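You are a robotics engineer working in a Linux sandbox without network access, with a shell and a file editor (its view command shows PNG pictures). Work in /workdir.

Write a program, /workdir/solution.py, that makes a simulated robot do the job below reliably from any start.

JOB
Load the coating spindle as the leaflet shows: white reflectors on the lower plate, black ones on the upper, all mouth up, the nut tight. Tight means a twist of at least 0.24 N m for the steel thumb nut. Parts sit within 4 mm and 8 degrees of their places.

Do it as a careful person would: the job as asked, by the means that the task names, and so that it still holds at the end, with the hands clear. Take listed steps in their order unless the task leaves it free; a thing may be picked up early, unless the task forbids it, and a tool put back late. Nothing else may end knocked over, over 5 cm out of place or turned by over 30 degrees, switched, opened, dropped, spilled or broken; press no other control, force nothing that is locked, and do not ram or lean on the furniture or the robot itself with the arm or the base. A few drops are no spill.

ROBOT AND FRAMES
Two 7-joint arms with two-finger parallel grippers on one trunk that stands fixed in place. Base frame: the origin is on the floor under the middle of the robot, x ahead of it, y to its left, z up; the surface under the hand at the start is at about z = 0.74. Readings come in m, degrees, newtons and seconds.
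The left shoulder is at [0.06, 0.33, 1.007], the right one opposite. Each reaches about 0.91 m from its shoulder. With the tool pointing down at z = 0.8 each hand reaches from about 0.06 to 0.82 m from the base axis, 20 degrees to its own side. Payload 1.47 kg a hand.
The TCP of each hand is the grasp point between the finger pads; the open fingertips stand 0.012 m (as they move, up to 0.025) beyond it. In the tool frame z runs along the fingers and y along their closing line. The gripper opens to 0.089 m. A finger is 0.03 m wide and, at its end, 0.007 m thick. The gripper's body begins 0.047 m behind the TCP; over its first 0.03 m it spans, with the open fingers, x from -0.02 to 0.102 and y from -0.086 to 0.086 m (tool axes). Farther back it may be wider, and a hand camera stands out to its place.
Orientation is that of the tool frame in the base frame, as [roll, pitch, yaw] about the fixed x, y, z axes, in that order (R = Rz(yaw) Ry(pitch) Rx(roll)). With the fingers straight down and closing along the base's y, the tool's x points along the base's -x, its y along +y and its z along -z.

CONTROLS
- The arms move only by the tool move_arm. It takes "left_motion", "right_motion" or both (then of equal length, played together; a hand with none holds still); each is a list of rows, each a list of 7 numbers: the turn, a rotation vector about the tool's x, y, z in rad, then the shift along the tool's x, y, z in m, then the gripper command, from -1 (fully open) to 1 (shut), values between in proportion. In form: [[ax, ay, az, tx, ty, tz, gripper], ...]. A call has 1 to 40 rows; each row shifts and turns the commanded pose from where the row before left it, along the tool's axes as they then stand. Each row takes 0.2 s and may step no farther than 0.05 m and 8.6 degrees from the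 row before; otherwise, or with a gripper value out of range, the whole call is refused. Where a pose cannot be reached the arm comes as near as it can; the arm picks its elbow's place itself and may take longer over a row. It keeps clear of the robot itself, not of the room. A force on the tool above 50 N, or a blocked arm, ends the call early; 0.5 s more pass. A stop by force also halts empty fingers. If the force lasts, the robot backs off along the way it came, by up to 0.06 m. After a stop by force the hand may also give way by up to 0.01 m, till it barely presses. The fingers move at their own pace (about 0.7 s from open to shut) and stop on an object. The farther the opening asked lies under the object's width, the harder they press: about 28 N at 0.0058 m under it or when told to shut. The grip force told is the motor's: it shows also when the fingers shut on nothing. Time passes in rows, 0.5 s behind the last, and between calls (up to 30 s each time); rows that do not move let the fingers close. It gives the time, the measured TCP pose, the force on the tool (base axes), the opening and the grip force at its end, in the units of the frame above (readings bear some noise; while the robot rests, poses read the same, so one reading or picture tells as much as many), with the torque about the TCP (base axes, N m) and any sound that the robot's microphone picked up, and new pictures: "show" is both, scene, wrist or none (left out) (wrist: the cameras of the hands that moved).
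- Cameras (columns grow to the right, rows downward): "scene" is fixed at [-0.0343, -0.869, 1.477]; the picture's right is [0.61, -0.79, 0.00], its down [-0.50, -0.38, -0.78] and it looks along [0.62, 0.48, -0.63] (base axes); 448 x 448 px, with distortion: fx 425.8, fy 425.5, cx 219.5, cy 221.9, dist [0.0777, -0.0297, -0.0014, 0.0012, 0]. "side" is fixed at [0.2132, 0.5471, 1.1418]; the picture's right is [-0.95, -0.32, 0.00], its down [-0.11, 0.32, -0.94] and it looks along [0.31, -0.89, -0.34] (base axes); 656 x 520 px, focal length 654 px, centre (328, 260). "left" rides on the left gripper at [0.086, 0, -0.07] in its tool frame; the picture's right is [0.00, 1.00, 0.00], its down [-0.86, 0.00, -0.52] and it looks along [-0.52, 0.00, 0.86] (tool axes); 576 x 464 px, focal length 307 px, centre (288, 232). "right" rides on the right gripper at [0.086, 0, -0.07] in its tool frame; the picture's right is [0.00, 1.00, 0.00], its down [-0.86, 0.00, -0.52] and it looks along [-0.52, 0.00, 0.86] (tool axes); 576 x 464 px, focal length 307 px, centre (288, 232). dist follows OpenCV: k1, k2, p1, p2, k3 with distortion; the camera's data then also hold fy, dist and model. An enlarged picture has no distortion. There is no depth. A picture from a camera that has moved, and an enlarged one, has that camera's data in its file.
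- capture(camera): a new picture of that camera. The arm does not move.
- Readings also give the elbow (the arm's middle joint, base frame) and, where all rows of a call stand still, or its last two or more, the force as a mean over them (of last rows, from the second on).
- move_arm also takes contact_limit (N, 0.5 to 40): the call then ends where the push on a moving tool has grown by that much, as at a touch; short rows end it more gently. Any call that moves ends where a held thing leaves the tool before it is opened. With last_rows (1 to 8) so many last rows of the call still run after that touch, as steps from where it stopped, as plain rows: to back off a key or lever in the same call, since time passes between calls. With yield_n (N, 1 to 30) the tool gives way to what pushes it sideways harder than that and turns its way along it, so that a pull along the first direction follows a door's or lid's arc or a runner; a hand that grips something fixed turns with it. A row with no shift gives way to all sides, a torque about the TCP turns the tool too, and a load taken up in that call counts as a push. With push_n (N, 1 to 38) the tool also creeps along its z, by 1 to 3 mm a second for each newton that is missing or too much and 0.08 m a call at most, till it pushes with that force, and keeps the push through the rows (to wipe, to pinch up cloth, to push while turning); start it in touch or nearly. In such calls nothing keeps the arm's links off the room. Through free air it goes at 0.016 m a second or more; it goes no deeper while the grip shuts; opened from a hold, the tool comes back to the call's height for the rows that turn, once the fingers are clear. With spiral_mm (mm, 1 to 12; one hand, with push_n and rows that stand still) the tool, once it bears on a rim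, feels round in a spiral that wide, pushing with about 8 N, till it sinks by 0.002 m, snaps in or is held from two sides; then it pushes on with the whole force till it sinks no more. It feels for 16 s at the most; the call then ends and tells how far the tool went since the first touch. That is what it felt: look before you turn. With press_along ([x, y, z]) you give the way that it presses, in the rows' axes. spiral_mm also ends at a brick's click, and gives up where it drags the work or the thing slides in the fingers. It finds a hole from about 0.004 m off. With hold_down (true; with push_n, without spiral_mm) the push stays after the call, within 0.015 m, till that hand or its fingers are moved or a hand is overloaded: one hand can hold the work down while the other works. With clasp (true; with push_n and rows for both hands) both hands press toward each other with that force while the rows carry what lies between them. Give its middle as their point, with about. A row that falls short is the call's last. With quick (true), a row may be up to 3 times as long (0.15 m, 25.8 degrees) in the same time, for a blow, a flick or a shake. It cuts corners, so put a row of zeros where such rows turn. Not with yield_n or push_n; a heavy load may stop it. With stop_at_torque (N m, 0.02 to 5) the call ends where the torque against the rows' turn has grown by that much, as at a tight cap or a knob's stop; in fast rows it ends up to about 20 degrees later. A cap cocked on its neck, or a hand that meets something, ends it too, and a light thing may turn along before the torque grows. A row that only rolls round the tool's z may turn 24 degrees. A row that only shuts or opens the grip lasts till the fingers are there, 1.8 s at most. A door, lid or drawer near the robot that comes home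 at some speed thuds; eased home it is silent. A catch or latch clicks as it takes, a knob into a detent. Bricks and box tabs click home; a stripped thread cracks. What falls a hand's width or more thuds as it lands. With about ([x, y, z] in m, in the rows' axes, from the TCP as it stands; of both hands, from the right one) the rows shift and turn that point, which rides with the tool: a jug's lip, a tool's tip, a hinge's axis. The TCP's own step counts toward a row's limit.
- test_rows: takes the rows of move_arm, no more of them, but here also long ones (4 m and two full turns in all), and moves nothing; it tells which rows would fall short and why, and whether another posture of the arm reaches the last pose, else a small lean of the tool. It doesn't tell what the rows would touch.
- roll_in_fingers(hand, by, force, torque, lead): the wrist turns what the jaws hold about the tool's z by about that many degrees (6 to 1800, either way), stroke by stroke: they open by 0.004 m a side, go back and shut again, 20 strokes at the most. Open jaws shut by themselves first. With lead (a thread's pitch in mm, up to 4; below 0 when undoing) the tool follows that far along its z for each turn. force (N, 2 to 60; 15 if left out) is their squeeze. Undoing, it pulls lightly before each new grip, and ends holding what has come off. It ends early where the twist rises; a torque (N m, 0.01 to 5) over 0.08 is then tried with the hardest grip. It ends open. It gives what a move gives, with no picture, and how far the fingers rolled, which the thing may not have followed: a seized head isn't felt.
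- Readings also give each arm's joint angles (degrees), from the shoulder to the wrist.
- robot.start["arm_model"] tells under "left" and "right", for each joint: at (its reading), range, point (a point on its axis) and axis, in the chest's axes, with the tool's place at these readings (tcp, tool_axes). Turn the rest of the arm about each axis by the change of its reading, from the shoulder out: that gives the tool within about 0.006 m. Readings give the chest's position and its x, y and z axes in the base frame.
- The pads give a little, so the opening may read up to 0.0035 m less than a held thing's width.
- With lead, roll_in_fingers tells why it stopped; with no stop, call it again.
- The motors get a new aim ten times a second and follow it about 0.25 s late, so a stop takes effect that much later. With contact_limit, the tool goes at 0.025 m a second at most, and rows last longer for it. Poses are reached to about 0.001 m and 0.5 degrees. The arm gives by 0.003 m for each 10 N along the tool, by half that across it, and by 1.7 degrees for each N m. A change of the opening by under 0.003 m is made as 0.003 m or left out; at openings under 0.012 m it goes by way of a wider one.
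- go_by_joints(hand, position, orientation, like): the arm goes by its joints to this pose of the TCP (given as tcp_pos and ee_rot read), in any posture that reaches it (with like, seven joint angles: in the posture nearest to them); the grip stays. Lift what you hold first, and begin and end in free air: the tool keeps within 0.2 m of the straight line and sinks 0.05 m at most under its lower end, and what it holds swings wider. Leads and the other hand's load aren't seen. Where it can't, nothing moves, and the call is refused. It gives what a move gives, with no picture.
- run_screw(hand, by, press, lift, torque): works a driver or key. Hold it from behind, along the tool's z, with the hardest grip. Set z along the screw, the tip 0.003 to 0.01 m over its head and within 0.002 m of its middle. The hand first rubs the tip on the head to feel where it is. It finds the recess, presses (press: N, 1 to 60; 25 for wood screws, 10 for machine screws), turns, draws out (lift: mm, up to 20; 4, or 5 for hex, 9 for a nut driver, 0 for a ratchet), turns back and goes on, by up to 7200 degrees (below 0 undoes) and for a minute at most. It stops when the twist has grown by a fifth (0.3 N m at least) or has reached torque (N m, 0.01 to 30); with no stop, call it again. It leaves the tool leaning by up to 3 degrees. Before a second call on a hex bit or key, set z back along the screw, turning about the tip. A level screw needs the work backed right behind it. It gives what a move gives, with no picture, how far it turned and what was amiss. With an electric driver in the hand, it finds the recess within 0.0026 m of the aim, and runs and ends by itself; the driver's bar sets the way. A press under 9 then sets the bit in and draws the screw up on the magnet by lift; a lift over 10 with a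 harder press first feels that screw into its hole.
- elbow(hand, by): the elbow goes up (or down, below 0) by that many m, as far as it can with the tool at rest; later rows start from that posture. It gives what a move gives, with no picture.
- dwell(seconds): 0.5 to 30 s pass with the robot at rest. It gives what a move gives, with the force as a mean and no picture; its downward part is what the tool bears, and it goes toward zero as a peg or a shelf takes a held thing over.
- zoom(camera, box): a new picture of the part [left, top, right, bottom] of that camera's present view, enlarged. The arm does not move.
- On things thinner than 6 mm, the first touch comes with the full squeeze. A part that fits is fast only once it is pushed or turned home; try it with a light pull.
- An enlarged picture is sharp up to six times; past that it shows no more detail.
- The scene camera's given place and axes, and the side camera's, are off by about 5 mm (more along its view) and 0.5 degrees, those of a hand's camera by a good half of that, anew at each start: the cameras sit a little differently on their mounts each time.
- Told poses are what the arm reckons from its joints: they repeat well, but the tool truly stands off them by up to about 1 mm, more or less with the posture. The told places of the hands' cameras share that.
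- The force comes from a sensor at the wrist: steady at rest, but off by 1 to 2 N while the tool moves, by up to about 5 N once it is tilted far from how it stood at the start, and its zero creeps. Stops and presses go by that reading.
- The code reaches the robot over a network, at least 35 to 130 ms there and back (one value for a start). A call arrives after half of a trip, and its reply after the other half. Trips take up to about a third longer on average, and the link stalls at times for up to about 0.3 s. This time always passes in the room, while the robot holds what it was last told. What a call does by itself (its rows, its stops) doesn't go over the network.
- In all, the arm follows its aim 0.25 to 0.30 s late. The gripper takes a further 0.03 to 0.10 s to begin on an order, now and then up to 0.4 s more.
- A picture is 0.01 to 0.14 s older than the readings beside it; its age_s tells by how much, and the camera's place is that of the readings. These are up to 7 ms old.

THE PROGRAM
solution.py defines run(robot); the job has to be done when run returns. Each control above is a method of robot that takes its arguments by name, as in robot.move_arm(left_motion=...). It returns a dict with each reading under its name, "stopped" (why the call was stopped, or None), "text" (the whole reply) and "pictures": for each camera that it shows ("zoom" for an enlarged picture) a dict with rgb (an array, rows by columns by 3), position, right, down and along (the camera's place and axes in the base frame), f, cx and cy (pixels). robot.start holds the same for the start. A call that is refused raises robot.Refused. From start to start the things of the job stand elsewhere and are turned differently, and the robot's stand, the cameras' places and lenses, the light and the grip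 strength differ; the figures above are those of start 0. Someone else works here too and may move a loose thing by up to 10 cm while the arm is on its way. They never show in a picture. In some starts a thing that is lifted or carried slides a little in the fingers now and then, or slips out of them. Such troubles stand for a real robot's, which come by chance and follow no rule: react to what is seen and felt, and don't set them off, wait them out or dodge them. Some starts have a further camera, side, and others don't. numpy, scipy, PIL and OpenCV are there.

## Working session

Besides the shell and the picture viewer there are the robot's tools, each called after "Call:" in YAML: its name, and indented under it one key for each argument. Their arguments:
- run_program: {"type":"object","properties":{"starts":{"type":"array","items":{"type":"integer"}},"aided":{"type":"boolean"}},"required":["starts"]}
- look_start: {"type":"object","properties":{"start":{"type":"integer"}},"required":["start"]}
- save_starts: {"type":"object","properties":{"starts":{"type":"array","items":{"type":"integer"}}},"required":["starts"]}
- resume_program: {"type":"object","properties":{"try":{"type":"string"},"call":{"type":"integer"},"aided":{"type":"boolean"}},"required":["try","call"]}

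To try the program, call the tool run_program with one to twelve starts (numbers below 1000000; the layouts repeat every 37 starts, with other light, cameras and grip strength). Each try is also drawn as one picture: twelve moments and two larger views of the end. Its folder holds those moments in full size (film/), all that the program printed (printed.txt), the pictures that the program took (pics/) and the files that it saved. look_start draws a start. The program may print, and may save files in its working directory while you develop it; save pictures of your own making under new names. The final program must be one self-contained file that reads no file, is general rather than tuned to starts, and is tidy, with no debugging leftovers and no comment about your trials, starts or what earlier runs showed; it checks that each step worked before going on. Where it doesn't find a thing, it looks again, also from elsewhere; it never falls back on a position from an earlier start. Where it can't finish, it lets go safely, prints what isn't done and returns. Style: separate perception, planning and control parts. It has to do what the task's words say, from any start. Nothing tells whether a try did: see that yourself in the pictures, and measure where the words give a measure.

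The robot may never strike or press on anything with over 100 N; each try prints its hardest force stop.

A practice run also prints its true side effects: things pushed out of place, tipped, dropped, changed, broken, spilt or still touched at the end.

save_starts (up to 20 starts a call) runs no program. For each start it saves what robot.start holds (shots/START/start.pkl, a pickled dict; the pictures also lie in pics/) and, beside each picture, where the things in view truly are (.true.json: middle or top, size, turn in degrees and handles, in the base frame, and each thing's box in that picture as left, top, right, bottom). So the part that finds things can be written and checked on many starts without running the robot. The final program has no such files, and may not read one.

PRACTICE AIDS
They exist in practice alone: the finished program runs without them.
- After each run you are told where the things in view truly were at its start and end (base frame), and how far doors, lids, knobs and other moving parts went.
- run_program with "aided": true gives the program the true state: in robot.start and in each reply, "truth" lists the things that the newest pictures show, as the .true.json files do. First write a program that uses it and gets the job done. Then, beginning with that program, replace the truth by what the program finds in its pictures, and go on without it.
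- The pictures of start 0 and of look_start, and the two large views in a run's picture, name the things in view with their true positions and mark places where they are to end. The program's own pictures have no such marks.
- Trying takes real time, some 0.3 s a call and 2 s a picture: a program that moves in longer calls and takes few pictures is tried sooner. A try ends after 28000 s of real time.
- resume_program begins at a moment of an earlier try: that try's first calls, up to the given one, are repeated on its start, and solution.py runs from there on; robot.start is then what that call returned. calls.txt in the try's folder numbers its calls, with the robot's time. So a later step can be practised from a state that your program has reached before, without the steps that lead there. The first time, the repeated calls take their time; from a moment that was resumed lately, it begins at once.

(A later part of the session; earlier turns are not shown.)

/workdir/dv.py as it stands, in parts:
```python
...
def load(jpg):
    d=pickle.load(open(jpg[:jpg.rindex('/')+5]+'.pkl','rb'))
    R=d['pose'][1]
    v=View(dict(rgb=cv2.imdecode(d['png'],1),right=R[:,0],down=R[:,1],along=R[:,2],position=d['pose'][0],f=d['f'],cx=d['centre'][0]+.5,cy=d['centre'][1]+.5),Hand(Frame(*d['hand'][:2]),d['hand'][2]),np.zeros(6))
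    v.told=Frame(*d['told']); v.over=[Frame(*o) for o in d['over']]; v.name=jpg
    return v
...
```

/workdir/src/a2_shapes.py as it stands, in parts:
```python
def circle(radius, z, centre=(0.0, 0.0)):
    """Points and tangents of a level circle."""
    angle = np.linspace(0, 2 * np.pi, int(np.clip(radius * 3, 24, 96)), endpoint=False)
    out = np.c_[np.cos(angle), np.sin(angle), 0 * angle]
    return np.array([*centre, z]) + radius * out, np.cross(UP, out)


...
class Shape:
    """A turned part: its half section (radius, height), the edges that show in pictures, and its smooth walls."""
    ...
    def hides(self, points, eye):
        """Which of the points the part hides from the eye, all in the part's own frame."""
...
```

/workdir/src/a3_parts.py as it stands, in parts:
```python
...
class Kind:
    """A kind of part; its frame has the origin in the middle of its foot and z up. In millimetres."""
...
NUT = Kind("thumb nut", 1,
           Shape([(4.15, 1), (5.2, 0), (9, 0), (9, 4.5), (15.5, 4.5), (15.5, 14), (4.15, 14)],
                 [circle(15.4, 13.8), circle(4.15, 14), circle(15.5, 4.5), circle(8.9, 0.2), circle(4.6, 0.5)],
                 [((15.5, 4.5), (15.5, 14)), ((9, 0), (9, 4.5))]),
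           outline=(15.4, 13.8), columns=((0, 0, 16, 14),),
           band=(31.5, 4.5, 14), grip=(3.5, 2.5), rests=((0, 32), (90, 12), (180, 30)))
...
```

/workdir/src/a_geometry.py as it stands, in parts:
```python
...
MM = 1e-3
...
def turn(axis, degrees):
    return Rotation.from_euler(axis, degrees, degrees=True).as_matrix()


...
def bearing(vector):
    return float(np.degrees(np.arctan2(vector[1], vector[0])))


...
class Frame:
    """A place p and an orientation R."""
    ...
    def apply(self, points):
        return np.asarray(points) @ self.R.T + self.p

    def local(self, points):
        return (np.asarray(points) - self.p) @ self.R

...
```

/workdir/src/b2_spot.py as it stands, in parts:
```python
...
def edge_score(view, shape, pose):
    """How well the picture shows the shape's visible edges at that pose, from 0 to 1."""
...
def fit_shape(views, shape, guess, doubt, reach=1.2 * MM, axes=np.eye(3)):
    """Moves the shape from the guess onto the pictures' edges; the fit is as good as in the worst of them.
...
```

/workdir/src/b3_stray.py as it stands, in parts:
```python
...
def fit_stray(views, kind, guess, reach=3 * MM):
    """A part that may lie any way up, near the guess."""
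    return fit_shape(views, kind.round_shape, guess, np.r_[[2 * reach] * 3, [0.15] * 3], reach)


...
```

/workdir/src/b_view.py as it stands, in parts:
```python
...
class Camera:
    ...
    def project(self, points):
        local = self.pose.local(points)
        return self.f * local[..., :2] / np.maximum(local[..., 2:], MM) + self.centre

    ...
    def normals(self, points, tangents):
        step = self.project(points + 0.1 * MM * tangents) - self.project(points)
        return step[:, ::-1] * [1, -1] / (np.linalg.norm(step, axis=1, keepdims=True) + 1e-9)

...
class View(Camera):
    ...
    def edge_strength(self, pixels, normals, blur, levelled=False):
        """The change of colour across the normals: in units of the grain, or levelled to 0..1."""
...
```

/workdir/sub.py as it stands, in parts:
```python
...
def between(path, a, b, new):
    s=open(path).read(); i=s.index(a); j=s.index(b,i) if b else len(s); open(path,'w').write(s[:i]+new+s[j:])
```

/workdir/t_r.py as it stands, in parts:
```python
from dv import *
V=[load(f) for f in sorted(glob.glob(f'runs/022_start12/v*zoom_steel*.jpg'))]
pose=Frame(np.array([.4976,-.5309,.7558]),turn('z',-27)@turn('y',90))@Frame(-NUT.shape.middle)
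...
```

```bash
cd /workdir; cat src/f_job.py; cat t_s.py dv.py x_drop.py t_plan.py
```

```text
TABLE_HEIGHT = 0.74
THREAD_PITCH = 1.25
TIGHT = 0.24
# Where the camera is held to look the table over (x, y, heading), and where when that isn't enough.
SURVEY = [(0.47, -0.62, -130), (0.72, -0.62, -25), (0.74, -0.33, 0), (0.70, -0.04, 25), (0.47, -0.04, 110),
          (0.50, -0.33, 80)]
SECOND_LOOK = [(0.58, -0.48, -60), (0.58, -0.2, 0), (0.36, -0.33, -100), (0.45, -0.85, -60), (0.66, -0.78, -40),
               (0.80, -0.48, -10), (0.80, -0.18, 10), (0.62, 0.16, 40), (0.40, 0.20, 70)]


class Job:
    """Loads the spindle one transfer at a time, each planned from what was last seen."""

    def __init__(self, robot):
        self.arm, self.idle_arm = Arm(robot, "right"), Arm(robot, "left")
        self.scene = Scene(TABLE_HEIGHT)
        self.known_parts = len(STEPS)
        self.surveyed = self.tight = False

    def overhead(self, x, y, heading, height=0.35):
        """The tool's pose from which the camera looks straight down on a place of the table."""
        R = tool_axes(heading, 30)
        return Frame(np.array([x, y, self.scene.table + height]) - R @ self.arm.mount.p, R)

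    def views_from(self, stands):
        """A view from each of the stands that the arm gets to."""
        for stand in stands:
            with suppress(Trouble):
                self.arm.open_in_free_air(self.scene, FULL_OPENING)
                self.arm.travel(self.scene, self.overhead(*stand))
                view = self.arm.look()
                dbg_view(view, "survey") #DBG
                yield view

    def park_idle_arm(self):
        self.idle_arm.rise(0.05)
        self.idle_arm.move(Frame(np.array([0.35, 0.5, 1.15]), self.idle_arm.pose.R), step=0.045)

    def survey(self):
        """Finds the leaflet, the spindle and the loose parts."""
        scene, views = self.scene, []
        for stands in (SURVEY, SECOND_LOOK):
            views += self.views_from(stands)
            scene.leaflet = find_leaflet(views, scene.table)
            spindles = [part for view in views for part in spot_parts(view, scene, [SPINDLE])]
            if scene.leaflet and spindles:
                break
        if not spindles:
            raise Trouble("the spindle wasn't found")
        scene.spindle, scene.unseen = max(spindles, key=lambda part: part.score), REFLECTOR.height
        for view in views:
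            update_scene(scene, view)
        dbg("survey", [sum(p.kind is k for p in scene.loose) for k in KINDS], "leaflet", scene.leaflet and scene.leaflet.p * 1000, [round(p.score, 2) for p in spindles]) #DBG
        self.measure_spindle()

    def measure_spindle(self):
        """Sights the shaft from all sides: this gives its place and its turn, and the camera's true mount."""
        arm, scene = self.arm, self.scene
        spindle, yaws = scene.spindle, []
        radial = bearing(spindle.pose.p - arm.kinematics.shoulder)
        for swing, tilt in ((100, 0), (10, 0), (-80, 0), (-20, 35), (55, 15), (-120, 15), (30, 30)):
            arm.mount_error = calibrate([spindle] + scene.loose)
            dbg("   mount", arm.mount_error[:3] * 1000, np.degrees(arm.mount_error[3:]), "spindle", spindle.pose.p * 1000) #DBG
            if len(yaws) == 4:
                spindle.pose = Frame(spindle.pose.p, turn("z", yaws[0] + np.median(wrap(np.array(yaws) - yaws[0], 90))))
                return
            tip = spindle.pose.p + SHAFT.height * UP
            arm.travel(scene, Frame(tip + 0.045 * UP - 0.02 * toward(radial + swing), tool_axes(radial + swing, tilt)))
            view = arm.look()
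            dbg_view(view, "round") #DBG
            update_scene(scene, view)
            view = arm.zoom(tip - 0.02 * UP, 0.035)
            fit = fit_shaft(view, spindle.pose, (4 if yaws else 10) * MM)
            dbg_view(view, "shaft", [(SHAFT, fit.pose, (0, 0, 255))]) #DBG
            dbg("shaft", rel(fit.pose, spindle.pose), fit.score, "yaw", fit.pose.yaw) #DBG
            if fit.score > 0.4:
                spindle.sightings.append(Sighting.of(view, fit.pose.p + SHAFT.height * UP, tip[2]))
                yaws.append(fit.pose.yaw)
        raise Trouble("the spindle's shaft can't be made out")

    def search(self):
        """Looks for the parts that are missing: on the seat that is next, then all over the table."""
        scene = self.scene
        dbg("SEARCH", [kind.name for kind in scene.missing()]) #DBG
        stands = sorted(SURVEY, key=lambda stand: np.linalg.norm(stand[:2] - self.arm.pose.p[:2]))
        for view in self.views_from(stands + SECOND_LOOK):
            update_scene(scene, view)
            if scene.next_seat()[0] in scene.missing():
                self.confirm_seat(view)
            if not scene.missing():
                break
        self.known_parts = len(scene.loose + scene.loaded)

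    def confirm_seat(self, view):
        """Counts the next part as loaded if the view shows it on its seat."""
        kind, seat = self.scene.next_seat()
        fit = fit_upright(view, kind, seat.p)
        dbg_view(view, "seated " + kind.name, [(kind.shape, fit.pose, (0, 0, 255))]) #DBG
        dbg("   seated", rel(fit.pose, seat)[:3], fit.pose.yaw, fit.score, fit.seen) #DBG
        seated = fit.score > 0.33 and fit.seen > 40 and np.linalg.norm(fit.pose.p - seat.p) < 3 * MM
        if seated:
            self.scene.loaded.append(Part(kind, fit.pose))
        return seated

    def pick(self, move):
        """Takes the part, after a last look at it from close by."""
        arm, scene, part, kind = self.arm, self.scene, move.part, move.part.kind
        dbg("PICK", kind.name, part.pose.p * 1000, "tilt", move.tilt, move.pick_heading, move.place_heading, "loads", move.loads) #DBG
        part.tried.append(move.pick_heading)
        arm.open_in_free_air(scene, kind.opening)
        arm.travel(scene, move.pick().shifted(HOVER * UP))
        view = arm.look()
        fit = fit_upright(view, kind, part.pose.p)
        dbg_view(view, "pick " + kind.name, [(kind.shape, fit.pose, (0, 0, 255))]) #DBG
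        dbg("   seen", rel(fit.pose, part.pose), fit.score) #DBG
        if fit.score < 0.33:
            scene.loose.remove(part)
        update_scene(scene, view)
        if part not in scene.loose:
            raise Trouble(f"the {kind.name} isn't where it was")
        part.pose = fit.pose
        if not arm.planner.has_room(scene.changed(without=[part]), move.pick(), kind):
            raise Trouble(f"the hand has no room at the {kind.name}")
        above = move.pick().shifted((scene.unseen + 4 * MM - kind.grip[1] * MM) * UP)
        (arm.settle if kind is NUT else arm.move)(above)
        if not arm.descend(move.pick().p[2]):
            raise Trouble(f"the fingers met something on their way down to the {kind.name}")
        arm.grasp(part)
        scene.loose.remove(part)

    def measure_hold(self):
        """Measures how the part sits in the fingers, which it may have slid in."""
        arm, kind = self.arm, self.arm.kind

        def close_fit(pose):
            view = arm.zoom(pose.apply(0.7 * kind.shape.height * UP), 1.25 * kind.shape.radius + 2 * MM)
            fit = fit_held(view, kind, pose)
            dbg_view(view, "held " + kind.name, [(kind.shape, fit.pose, (0, 0, 255))]) #DBG
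            dbg("   held", rel(arm.pose.inverse() @ fit.pose, arm.in_hand), "world", rel(fit.pose, arm.hand().held.pose), fit.score, fit.seen) #DBG
            return fit

        expected = arm.hand().held.pose
        fit = close_fit(expected)
        if fit.score < 0.5 or np.linalg.norm(fit.pose.p - expected.p) > 3 * MM:
            fit = max(fit, close_fit(find_held(arm.look(), kind, expected)), key=lambda each: each.score)
        if fit.score < 0.36:
            raise Trouble(f"the {kind.name} can't be made out in the fingers")
        arm.in_hand = arm.pose.inverse() @ fit.pose

    def line_up(self, move):
        """Brings the held part to just over its peg or the shaft; gives the tool's pose with the part seated."""
        arm, scene, kind, seat = self.arm, self.scene, move.part.kind, move.to
        mark, target = (PEG, seat) if kind.shape is REFLECTOR else (TIP, scene.spindle.pose)
        depth = target.p[2] + mark.height - seat.p[2]
        entry = holding_pose(kind, arm.in_hand, seat, move.place()).shifted(depth * UP)
        stand = arm.planner.sighting_pose(scene, arm.camera, entry, mark, target)
        dbg("   stand", rel(stand, entry)[:3] if stand else None) #DBG
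        arm.travel(scene, stand or entry.shifted(0.02 * UP))
        self.measure_hold()
        if stand:
            view = arm.zoom(target.p + mark.height * UP, 0.014)
            fit = fit_mark(view, mark, target)
            dbg_view(view, "mark", [(mark, fit.pose, (0, 0, 255))]) #DBG
            dbg("   mark", rel(fit.pose, target), fit.score, fit.seen) #DBG
            if fit.score > 0.45 and fit.seen > 24:
                seat = seat.shifted((fit.pose.p - target.p) * [1, 1, 0])
        goal = holding_pose(kind, arm.in_hand, seat, arm.pose)
        off_centre = kind is NUT and (np.hypot(*arm.in_hand.p[:2]) > 2 * MM or arm.in_hand.lean < 178)
        if off_centre or not arm.planner.has_room(scene, goal, kind):
            raise Trouble(f"the {kind.name} sits askew in the fingers")
        over = goal.shifted((depth + 3 * MM) * UP)
        arm.move(Frame(np.r_[over.p[:2], max(arm.pose.p[2], over.p[2] + 8 * MM)], over.R), step=0.02)
        arm.settle(over)
        return goal

    def load(self, move):
        """Slides the held part onto its seat, lets go, and checks that it sits there."""
        arm, kind = self.arm, move.part.kind
        for attempt in range(3):
            height = self.line_up(move).p[2] + (THREAD_START if kind is NUT else 0)
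            if arm.descend(height, beyond=2 * MM):
                break
            if attempt:
                arm.feel_for_hole()
                if arm.descend(height, beyond=2 * MM):
                    break
        else:
            raise Trouble(f"the {kind.name} doesn't go down to its seat")
        if kind is NUT:
            self.scene.loaded.append(Part(NUT, move.to.shifted(THREAD_START * UP)))
            arm.roll(720, 1.5 * TIGHT)
            return
        arm.open_to(kind.opening)
        arm.rise(HOVER)
        if not self.confirm_seat(arm.look()):
            raise Trouble(f"the {kind.name} isn't seen on its seat")

    def put_down(self, move):
        """Stands the held part on the table."""
        arm, scene, kind = self.arm, self.scene, move.part.kind
        arm.travel(scene, holding_pose(kind, arm.in_hand, move.to, move.place()).shifted(HOVER * UP))
        with suppress(Trouble):
            self.measure_hold()
        goal = holding_pose(kind, arm.in_hand, move.to, move.place(), keyed=False)
        arm.move(goal.shifted((scene.unseen + 4 * MM) * UP))
        if not arm.descend(goal.p[2] + 2 * MM, beyond=5 * MM):
            scene.blocked.append(move.to.p)
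            raise Trouble(f"something is in the way of putting the {kind.name} down")
        scene.loose.append(Part(kind, Frame(move.to.p, turn("z", (goal @ arm.in_hand).yaw))))
        arm.open_to(kind.opening)

    def free_hand(self):
        """Puts down what the hand still holds after a setback."""
        move = self.arm.planner.way_out(self.scene, self.arm.hand())
        if move is None:
            raise Trouble(f"there is no place to put the {self.arm.kind.name} down")
        self.put_down(move)

    def tighten(self):
        """Runs the nut farther down its thread; once it is seated, measures the twist that it holds."""
        arm, scene = self.arm, self.scene
        nut, seat = scene.loaded[-1], scene.changed(without=scene.loaded[-1:]).next_seat()[1]
        if nut.distance(arm.pose.p) > 5 * MM:
            heading = bearing(seat.p - arm.kinematics.shoulder)
            arm.open_in_free_air(scene, NUT.opening)
            arm.travel(scene, grip_pose(NUT, nut.pose.p, heading, 0).shifted(0.02 * UP))
        view = arm.zoom(nut.pose.p + NUT.shape.height * UP, 0.028)
        fit = fit_on_thread(view, seat)
        dbg_view(view, "nut", [(NUT.shape, fit.pose, (0, 0, 255))]) #DBG
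        dbg("   nut", rel(fit.pose, seat)[:3], fit.score) #DBG
        if fit.score < 0.33:
            scene.loaded.remove(nut)
            raise Trouble("the nut isn't on the thread")
        gap = max(fit.pose.p[2] - seat.p[2], 0)
        nut.pose = seat.shifted(gap * UP)
        arm.settle(grip_pose(NUT, nut.pose.p, heading_and_tilt(arm.pose.R)[0], 0))
        if arm.roll(1800, 1.5 * TIGHT) and gap < 4.5 * MM:
            self.check_nut(nut, seat)

    def check_nut(self, nut, seat):
        arm = self.arm
        view = arm.zoom(seat.p + NUT.shape.height * UP, 0.028)
        fit = fit_on_thread(view, seat)
        dbg_view(view, "nut", [(NUT.shape, fit.pose, (0, 0, 255))]) #DBG
        dbg("   nut", rel(fit.pose, seat)[:3], fit.score) #DBG
        if fit.pose.p[2] - seat.p[2] > 1.5 * MM:
            raise Trouble("the nut has stopped short of its seat")
        nut.pose = seat
        arm.settle(grip_pose(NUT, seat.p, heading_and_tilt(arm.pose.R)[0], 0))
        arm.grasp(nut)
        try:
            twist = arm.twist(1.3 * TIGHT)
        finally:
            arm.open_to(NUT.opening)
        self.tight = twist > 1.1 * TIGHT
        print(f"The nut withstands a twist of {twist:.2f} N m.")

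    def step(self):
        """Does the one thing that is to be done next."""
        scene = self.scene
        dbg_state(self) #DBG
        if not self.surveyed:
            self.survey()
            self.surveyed = True
        elif self.arm.kind:
            self.free_hand()
        elif len(scene.loaded) == len(STEPS):
            self.tighten()
        elif scene.missing() and len(scene.loose + scene.loaded) < self.known_parts:
            self.search()
        else:
            move = self.arm.planner.next_move(scene)
            if move is None:
                self.known_parts = len(STEPS)
                for view in self.views_from(SURVEY * (not scene.missing())):
                    update_scene(scene, view)
                raise Trouble(f"no {scene.next_seat()[0].name} stands where it can be taken")
            self.pick(move)
            (self.load if move.loads else self.put_down)(move)

    def withdraw(self):
        """Leaves the hand empty and clear of the work."""
        arm = self.arm
        if arm.kind:
            with suppress(Trouble):
                self.free_hand()
        if arm.kind:
            opening = arm.kind.opening
            with suppress(Trouble):
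                arm.descend(self.scene.table)
            arm.order_opening(opening)
        with suppress(Trouble):
            arm.rise(HOVER)
        with suppress(Trouble):
            arm.travel(self.scene, Frame(np.array([0.42, -0.45, self.scene.table + 0.3]), tool_axes(0, 0)))

    def run(self):
        """Works on till the nut is tight, or till many steps in a row have brought the load no farther."""
        with suppress(Trouble):
            self.park_idle_arm()
        loaded = idle_steps = 0
        while not self.tight and idle_steps < 7:
            try:
                self.step()
            except Trouble as trouble:
                print(f"Setback: {trouble}.")
                dbg("TROUBLE", trouble) #DBG
            idle_steps = 0 if len(self.scene.loaded) > loaded else idle_steps + 1
            loaded = max(loaded, len(self.scene.loaded))
        self.withdraw()
        if self.tight:
            print("The spindle is loaded and the nut is tight.")
        else:
            left = [f"load a {kind.name}" for kind, _, _ in STEPS[len(self.scene.loaded):]]
            print("Not done:", ", ".join(left + ["tighten the nut"]))


def run(robot):
    Job(robot).run()
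from dv import *
import time
sc=scene_from('022_start12')
for f in sorted(glob.glob('runs/022_start12/v0[345]*survey.jpg')):
    v=load(f); t=time.time(); update_scene(sc,v); print(f[-15:],np.array(odd_places(v,sc))[:8,:2].ravel()*1000 if odd_places(v,sc) else '',round(time.time()-t,1))
print([(p.kind.name,(p.pose.p*1000).round()[:2]) for p in sc.loose])
ims=[]
for kind,pat,place in ((NUT,'steel',[.497,-.531,.74]),(WHITE,'white',[.582,-.416,.78])):
    V=[load(f).shrunk(0.55) for f in sorted(glob.glob(f'runs/022_start12/v*zoom_{pat}*.jpg'))]
    for i,v in enumerate(V):
        t=time.time(); fits=spot_strays(v,sc,kind,np.array(place))
        print(v.name[-28:],round(time.time()-t,1),[(round(f.score,2),(Part(kind,f.pose).middle*1000).round(),round(f.pose.lean)) for f in fits[:3]])
        for j,w in enumerate(V):
            if j!=i:
                p=confirm_stray(v,w,sc,kind,[f.pose for f in fits]); print('     ',j,p and (round(p.score,2),(p.middle*1000).round(1),round(p.pose.lean),round(bearing(p.pose.R[:,2]))))
        ims.append(draw(v,kind.round_shape,p.pose if p else fits[0].pose if fits else ORIGIN,1.4))
sheet(ims,4)
import pickle,glob,sys
for f in "a_geometry a2_shapes a3_parts b_view b2_spot b3_stray c_kin d_plan".split(): exec(open(f'/workdir/src/{f}.py').read())
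dbg=lambda *a:0
np.set_printoptions(precision=2,suppress=True,linewidth=170)
def load(jpg):
    d=pickle.load(open(jpg[:jpg.rindex('/')+5]+'.pkl','rb'))
    R=d['pose'][1]
    v=View(dict(rgb=cv2.imdecode(d['png'],1),right=R[:,0],down=R[:,1],along=R[:,2],position=d['pose'][0],f=d['f'],cx=d['centre'][0]+.5,cy=d['centre'][1]+.5),Hand(Frame(*d['hand'][:2]),d['hand'][2]),np.zeros(6))
    v.told=Frame(*d['told']); v.over=[Frame(*o) for o in d['over']]; v.name=jpg
    return v
def draw(v,shape,pose,k=1.5,gain=True):
    im=v.rgb.astype(np.float32)
    if gain: im=255*(im/np.percentile(im,99)).clip(0,1)**0.7
    im=cv2.resize(im.astype(np.uint8),None,fx=k,fy=k,interpolation=cv2.INTER_CUBIC)[...,::-1].copy()
    for u in v.project(pose.apply(visible_edges(v,shape,pose)[0])):
        cv2.circle(im,tuple((((u+.5)*k-.5)*16).round().astype(int).tolist()),18,(0,0,255),-1,cv2.LINE_AA,4)
    cv2.putText(im,v.name[5:],(3,14),0,0.5,(0,255,255)); return im
def sheet(ims,cols):
    ims=ims+[ims[0]*0]*(-len(ims)%cols)
    cv2.imwrite('/workdir/m.png',np.vstack([np.hstack(ims[i:i+cols]) for i in range(0,len(ims),cols)]))
def refine(views,poses,section,circles,free,zdoubt=0.4,extra=(),reach=0.8):
    """circles: list of [r,z,(cx,cy)]; free: list of (r_free,z_free)"""
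    C=np.array([c[:2] for c in circles],float); poses=list(poses)
    cen=[c[2] if len(c)>2 else [(0,0)] for c in circles]
    def mk(C):
        E=[circle(r,z,cc) for (r,z),cs in zip(C,cen) for cc in cs]; own=np.concatenate([[i]*len(circle(C[i][0],0)[0]) for i,cs in enumerate(cen) for _ in cs])
        return Shape(section,E),own
    for w in (reach,reach*0.6,0.35,0.3):
        sh,own=mk(C); M=[match_edges(v,sh,p,w*MM) for v,p in zip(views,poses)]
        out=np.cross(sh.tangents,UP); n=len(C); fr=np.array(free,float)
        def res(x):
            d=x[:2*n].reshape(n,2)*fr; r=[]
            for i,(m,p) in enumerate(zip(M,poses)):
                pts=m.points+(d[own[m.index],0:1]*out[m.index]+d[own[m.index],1:2]*UP)*MM
                s=x[2*n+5*i:2*n+5*i+5]; q=p.nudged(np.r_[s[:3]*[2,2,zdoubt]*MM,s[3:]*0.004,0])
                r.append(replace(m,points=pts).misses(q)*np.sqrt(m.weights)/0.15)
            return np.r_[np.concatenate(r),x*0.7]
        x=least_squares(res,np.zeros(2*n+5*len(views)),loss='cauchy').x
        C=C+x[:2*n].reshape(n,2)*fr
        for i in range(len(poses)):
            s=x[2*n+5*i:2*n+5*i+5]; poses[i]=poses[i].nudged(np.r_[s[:3]*[2,2,zdoubt]*MM,s[3:]*0.004,0])
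    sh,own=mk(C)
    for i,c in enumerate(C):
        mm=np.concatenate([m.misses(p)[own[m.index]==i] for m,p in zip(M,poses)]) if len(own)==len(out) else []
        print('  circle',c,len(mm),np.median(np.abs(mm)).round(3) if len(mm) else '')
    return sh,poses
def scene_from(run,call=None):
    rows=[l.split(' ',1) for l in open(f'/workdir/runs/{run}/state.txt')]
    st=eval([r for c,r in rows if call is None or int(c)<=call][-1]); kinds={k.name:k for k in KINDS}
    g=lambda t: Part(kinds[t[0]],Frame(np.array(t[1]),Rotation.from_rotvec(t[2]).as_matrix()))
    sc=Scene(0.74); sc.spindle,sc.loaded,sc.loose=g(st['spindle']),[g(t) for t in st['loaded']],[g(t) for t in st['loose']]
    sc.leaflet,sc.unseen=Frame(np.array(st['leaflet'][0]),turn('z',st['leaflet'][1])),0.033
    return sc


def run(robot):
    job = Job(robot); arm, scene = job.arm, job.scene
    job.park_idle_arm()
    while len(scene.loaded) < 4: job.step()
    def drop(kind, tilt0, tilt1, place, height):
        parts = sorted([p for p in scene.loose if p.kind is kind], key=lambda p: p.distance(np.array([.55, -.33, 0])))
        for part in parts:
            costs = arm.planner.grip_costs(scene.changed(without=[part]), kind, part.pose.p)[list(TILTS).index(tilt0)]
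            if np.isfinite(costs.min()): break
        h = HEADINGS[costs.argmin()]
        job.pick(Transfer(part, part.pose, tilt0, h, h, 0, False))
        if place is None: place = arm.planner.free_spots(scene, part, part.pose.p)[0]; scene.blocked.append(place)
        arm.travel(scene, Frame(np.r_[place[:2], 0.74 + max(height, 0.13)], tool_axes(bearing(place - arm.kinematics.shoulder), tilt1)))
        arm.descend(0.74 + height)
        arm.open_to(kind.opening + 0.01); arm.rise(0.08)
        return place
    places = []
    for args in ((WHITE, 0, 40, scene.spindle.pose.p + [-0.045, -0.03, 0], 0.11), (BLACK, 0, 50, None, 0.05), (WHITE, 44, -70, None, 0.09), (SPACER, 44, -30, None, 0.04), (NUT, 44, -35, None, 0.04), (BLACK, 44, -75, None, 0.1)):
        try: places.append(drop(*args))
        except Exception as e:
            dbg("DROPFAIL", repr(e))
            if arm.kind: arm.open_to(FULL_OPENING)
    dbg_state(job)
    scene.unseen = 0.05
    for view in job.views_from(SURVEY + SECOND_LOOK[:3]):
        for t in _LAST["truth"]:
            c = np.array(t["centre"])
            if t["tilt"] > 5 and view.shows(c[None], 40)[0]:
                z = arm.zoom(c, 0.06); dbg_view(z, "zoom " + t["name"])
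import pickle,sys,time,lay
for f in "a_geometry a2_shapes a3_parts b_view b2_spot b3_stray c_kin d_plan".split(): exec(open(f'src/{f}.py').read())
NAME={'spindle':'coating spindle','tier plate':'tier plate','brass spacer':'brass spacer','white reflector':'white raw reflector','black reflector':'black raw reflector','shield disc':'shield disc','lot ring':'lot ring','thumb nut':'steel thumb nut'}
KIND={NAME[k.name]:k for k in KINDS}
LEGS=[]
for s in map(int,sys.argv[1:]):
    T=lay.truth(s); st=pickle.load(open(f'shots/{s}/start.pkl','rb'))
    sc=Scene(0.74); sc.unseen=0.033
    P=[Part(KIND[t['name']],Frame(np.r_[t['centre'][:2],0.74],turn('z',t['yaw']))) for t in T if t['name'] in KIND]
    sp=[p for p in P if p.kind is SPINDLE]
    if not sp:
        best=max([(min(p.distance(np.array([x,y,0]))-p.kind.shape.radius for p in P),x,y) for x in (0.61,0.66) for y in (-0.34,-0.39,-0.44)])
        sp=[Part(SPINDLE,Frame(np.array([best[1],best[2],0.74])))]; P+=sp
    if len(P)<16: print(s,'incomplete',len(P))
    sc.spindle=sp[0]; sc.loose=[p for p in P if p.kind is not SPINDLE]; sc.leaflet=Frame(sp[0].pose.p+[0.187,0,0])
    pl=Planner(Kinematics(st,'right')); t0=time.time()
    cur=Frame(np.array([0.5,-0.33,1.0]),tool_axes(0,30)); out=[]
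    def go(goal,w,held=None,scene=None):
        global cur
        q=pl.kinematics.upright(cur.p[None],cur.R[None])[0][0]
        r=pl.route(scene or sc,Hand(cur,w,held),goal)
        if not r: print('NOROUTE',pl.polar(cur).round(2),pl.polar(goal).round(2)); pickle.dump((cur.p,cur.R,goal.p,goal.R),open('nr.pkl','wb'))
        cur=goal
        if r:
            at=0; n=0
            while at<len(r.q)-1: at=next(pl.leg_ends(scene or sc,r,at,r.q[at])); n+=1
            LEGS.append(n)
        return '' if r else '!'
    def do(m):
        global sc
        k=m.part.kind; w=k.grip[0]*MM
        g=grip_pose(k,m.part.pose.p,m.pick_heading,m.tilt); a=go(g.shifted(HOVER*UP),w+0.014)
        globals()['cur']=g
        sc=sc.changed(without=[m.part]); e=grip_pose(k,m.to.p,m.place_heading,m.tilt)
        b=go(e.shifted(0.02*UP),w,m.part); globals()['cur']=e
        if m.loads: sc=sc.changed(loaded=[Part(k,m.to)])
        else: sc.loose=sc.loose+[Part(k,m.to)]
        out.append(f"{'' if m.loads else 'R:'}{k.name.split()[0][:3]}{a}{m.tilt:.0f}{b}({m.cost:.0f})")
    for i in range(25):
        if len(sc.loaded)==15: break
        m=pl.next_move(sc)
        if not m: out.append('FAIL '+sc.next_seat()[0].name+str([p.pose.p[:2] for p in sc.loose if p.kind is sc.next_seat()[0]])); break
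        do(m)
    print(s,f'{time.time()-t0:.0f}s',' '.join(out),flush=True)
print(np.bincount(LEGS))
```

```bash
cd /workdir; cat > t_n.py <<'E'
from dv import *
V=[load(f) for f in sorted(glob.glob('runs/022_start12/v*zoom_steel*.jpg'))]
sh=NUT.shape
pose=Frame(np.array([.4976,-.5309,.7555]),turn('z',-27)@turn('y',90))@Frame(-sh.middle)
for flip in (0,180):
    g=Frame(np.array([.4976,-.5309,.7555]),turn('z',-27+flip)@turn('y',90))@Frame(-sh.middle)
    f=fit_stray(V,NUT,g,2*MM); print(flip,f.score,[round(edge_score(v,sh,f.pose),2) for v in V],f.pose.apply(sh.middle)*1000,f.pose.lean,bearing(f.pose.R[:,2]))
    if flip==0: pose=f.pose
# per view own shift
P=[fit_shape([v],sh,pose,np.r_[[0.5*MM]*3,[0.01]*3]).pose for v in V]
rs=np.arange(2,18,0.2); zs=np.arange(-2,16.1,0.2); H=np.zeros((len(zs),len(rs)))
for i,z in enumerate(zs):
    for j,r in enumerate(rs):
        pts,tan=circle(r,z); pts=pts*MM; acc=[]
        for v,p in zip(V,P):
            e=p.local(v.pose.p); d=(e-pts)/np.linalg.norm(e-pts,axis=1,keepdims=True)
            ok=~sh.hides(pts+d*1.2*MM,e)
            if ok.sum()>3:
                w=p.apply(pts[ok]); acc+=list(v.edge_strength(v.project(w)[None],v.normals(w,tan[ok]@p.R.T),0.9,True)[0])
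        H[i,j]=np.sum(acc)/max(len(acc),30)
im=cv2.applyColorMap(cv2.resize((H/H.max()*255).astype(np.uint8),None,fx=8,fy=8,interpolation=0),cv2.COLORMAP_INFERNO)
cv2.polylines(im,[np.array([[(r/MM-2)/0.2*8+4,(z/MM+2)/0.2*8+4] for r,z in sh.section]).astype(np.int32)],True,(0,255,0))
cv2.imwrite('m.png',im[::-1]); print(H.max())
pk=(H==cv2.dilate(H,np.ones((7,7))))&(H>0.25)
for i,j in zip(*np.nonzero(pk)): print(round(rs[j],1),round(zs[i],1),round(H[i,j],2))
E
python3 t_n.py
```

```text
0 0.3177032740600716 [0.43, 0.33, 0.34, 0.32] [ 497.7  -531.16  755.11] 88.26279047692965 -27.681811962195056
180 0.13363320356153413 [0.18, 0.22, 0.13, 0.25] [ 497.98 -531.3   755.64] 92.23587200832762 153.84839637673747
0.48423985036251965
5.4 -0.2 0.31
9.8 0.4 0.25
4.4 0.6 0.48
2.8 1.4 0.26
9.6 3.4 0.31
13.8 13.8 0.35
15.0 13.8 0.36
3.4 14.0 0.28
```

View /workdir/m.png

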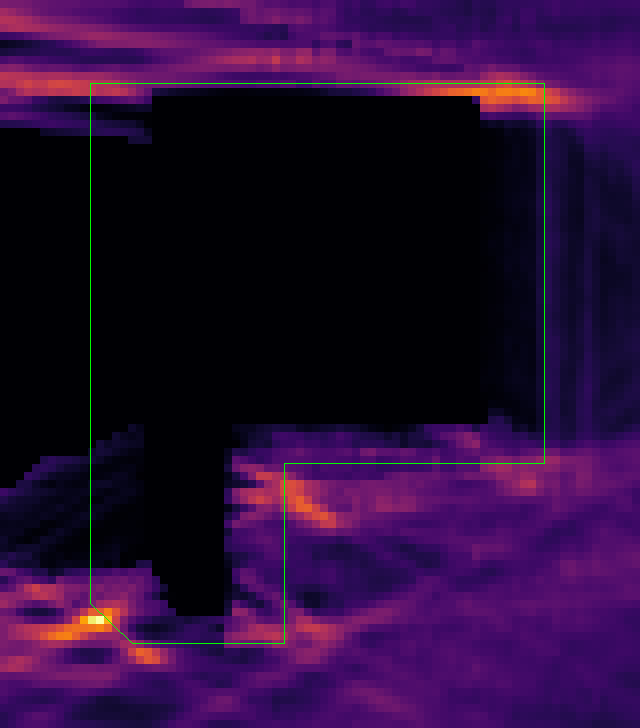

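```bash
cd /workdir; cat sub.py; cat t_fits.py; python3 - <<'E'
from sub import *
between('src/a3_parts.py','NUT = Kind("thumb nut"','KINDS = (','''NUT = Kind("thumb nut", 1,
           Shape([(4.15, 0.9), (5.3, 0), (9.6, 0), (9.6, 4), (15.5, 4), (15.5, 14), (4.15, 14)],
                 [circle(15.4, 13.8), circle(4.15, 14), circle(15.4, 4.1), circle(9.6, 0.2), circle(4.4, 0.6)],
                 [((15.5, 4), (15.5, 14)), ((9.6, 0), (9.6, 4))]),
           outline=(15.4, 13.8), columns=((0, 0, 16, 14),),
           band=(31.5, 4, 14), grip=(3.5, 2.5), rests=((0, 32), (90, 12), (180, 30)))
''')
E
grep -n "KINDS = " -B8 src/a3_parts.py
```

```text
def sub(path, old, new):
    s=open(path).read(); assert s.count(old)==1, (path, s.count(old), old); open(path,'w').write(s.replace(old,new))
def between(path, a, b, new):
    s=open(path).read(); i=s.index(a); j=s.index(b,i) if b else len(s); open(path,'w').write(s[:i]+new+s[j:])
from dv import *
import collections,re
K={k.name.replace(' ','_'):k for k in KINDS}
S=collections.defaultdict(list)
for f in sorted(glob.glob('runs/021_start*/v*.jpg')):
    m=re.search(r'v\d+_(held|pick|seated)_(.*).jpg',f)
    if not m or ('start6' in f and int(f.split('/v')[1][:3])>73): continue
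    v=load(f); k=K[m[2]]; g=v.over[0]
    old=Fit(g,0,0)
    fit=fit_held(v,k,g) if m[1]=='held' else fit_upright(v,k,g.p)
    S[m[1],m[2]].append(np.r_[fit.score,v.hand.pose.R.T@(fit.pose.p-g.p)*1000,np.degrees(np.arccos(min(1,fit.pose.R[:,2]@g.R[:,2])))])
for key,a in sorted(S.items()):
    a=np.array(a); print(key,len(a),'score',np.sort(a[:,0])[[0,min(1,len(a)-1),len(a)//2,-1]],'shift mean',a[:,1:4].mean(0),'max',np.abs(a[:,1:]).max(0))
76-            outline=(17, 9.5), columns=((0, 0, 17, 10),),
77-            band=(34, 0.5, 9.5), grip=(1.5, 2), rests=((0, 40), (90, 8)))
78-NUT = Kind("thumb nut", 1,
79-           Shape([(4.15, 0.9), (5.3, 0), (9.6, 0), (9.6, 4), (15.5, 4), (15.5, 14), (4.15, 14)],
80-                 [circle(15.4, 13.8), circle(4.15, 14), circle(15.4, 4.1), circle(9.6, 0.2), circle(4.4, 0.6)],
81-                 [((15.5, 4), (15.5, 14)), ((9.6, 0), (9.6, 4))]),
82-           outline=(15.4, 13.8), columns=((0, 0, 16, 14),),
83-           band=(31.5, 4, 14), grip=(3.5, 2.5), rests=((0, 32), (90, 12), (180, 30)))
84:KINDS = (SPINDLE, PLATE, SPACER, WHITE, BLACK, SHIELD, RING, NUT)
```

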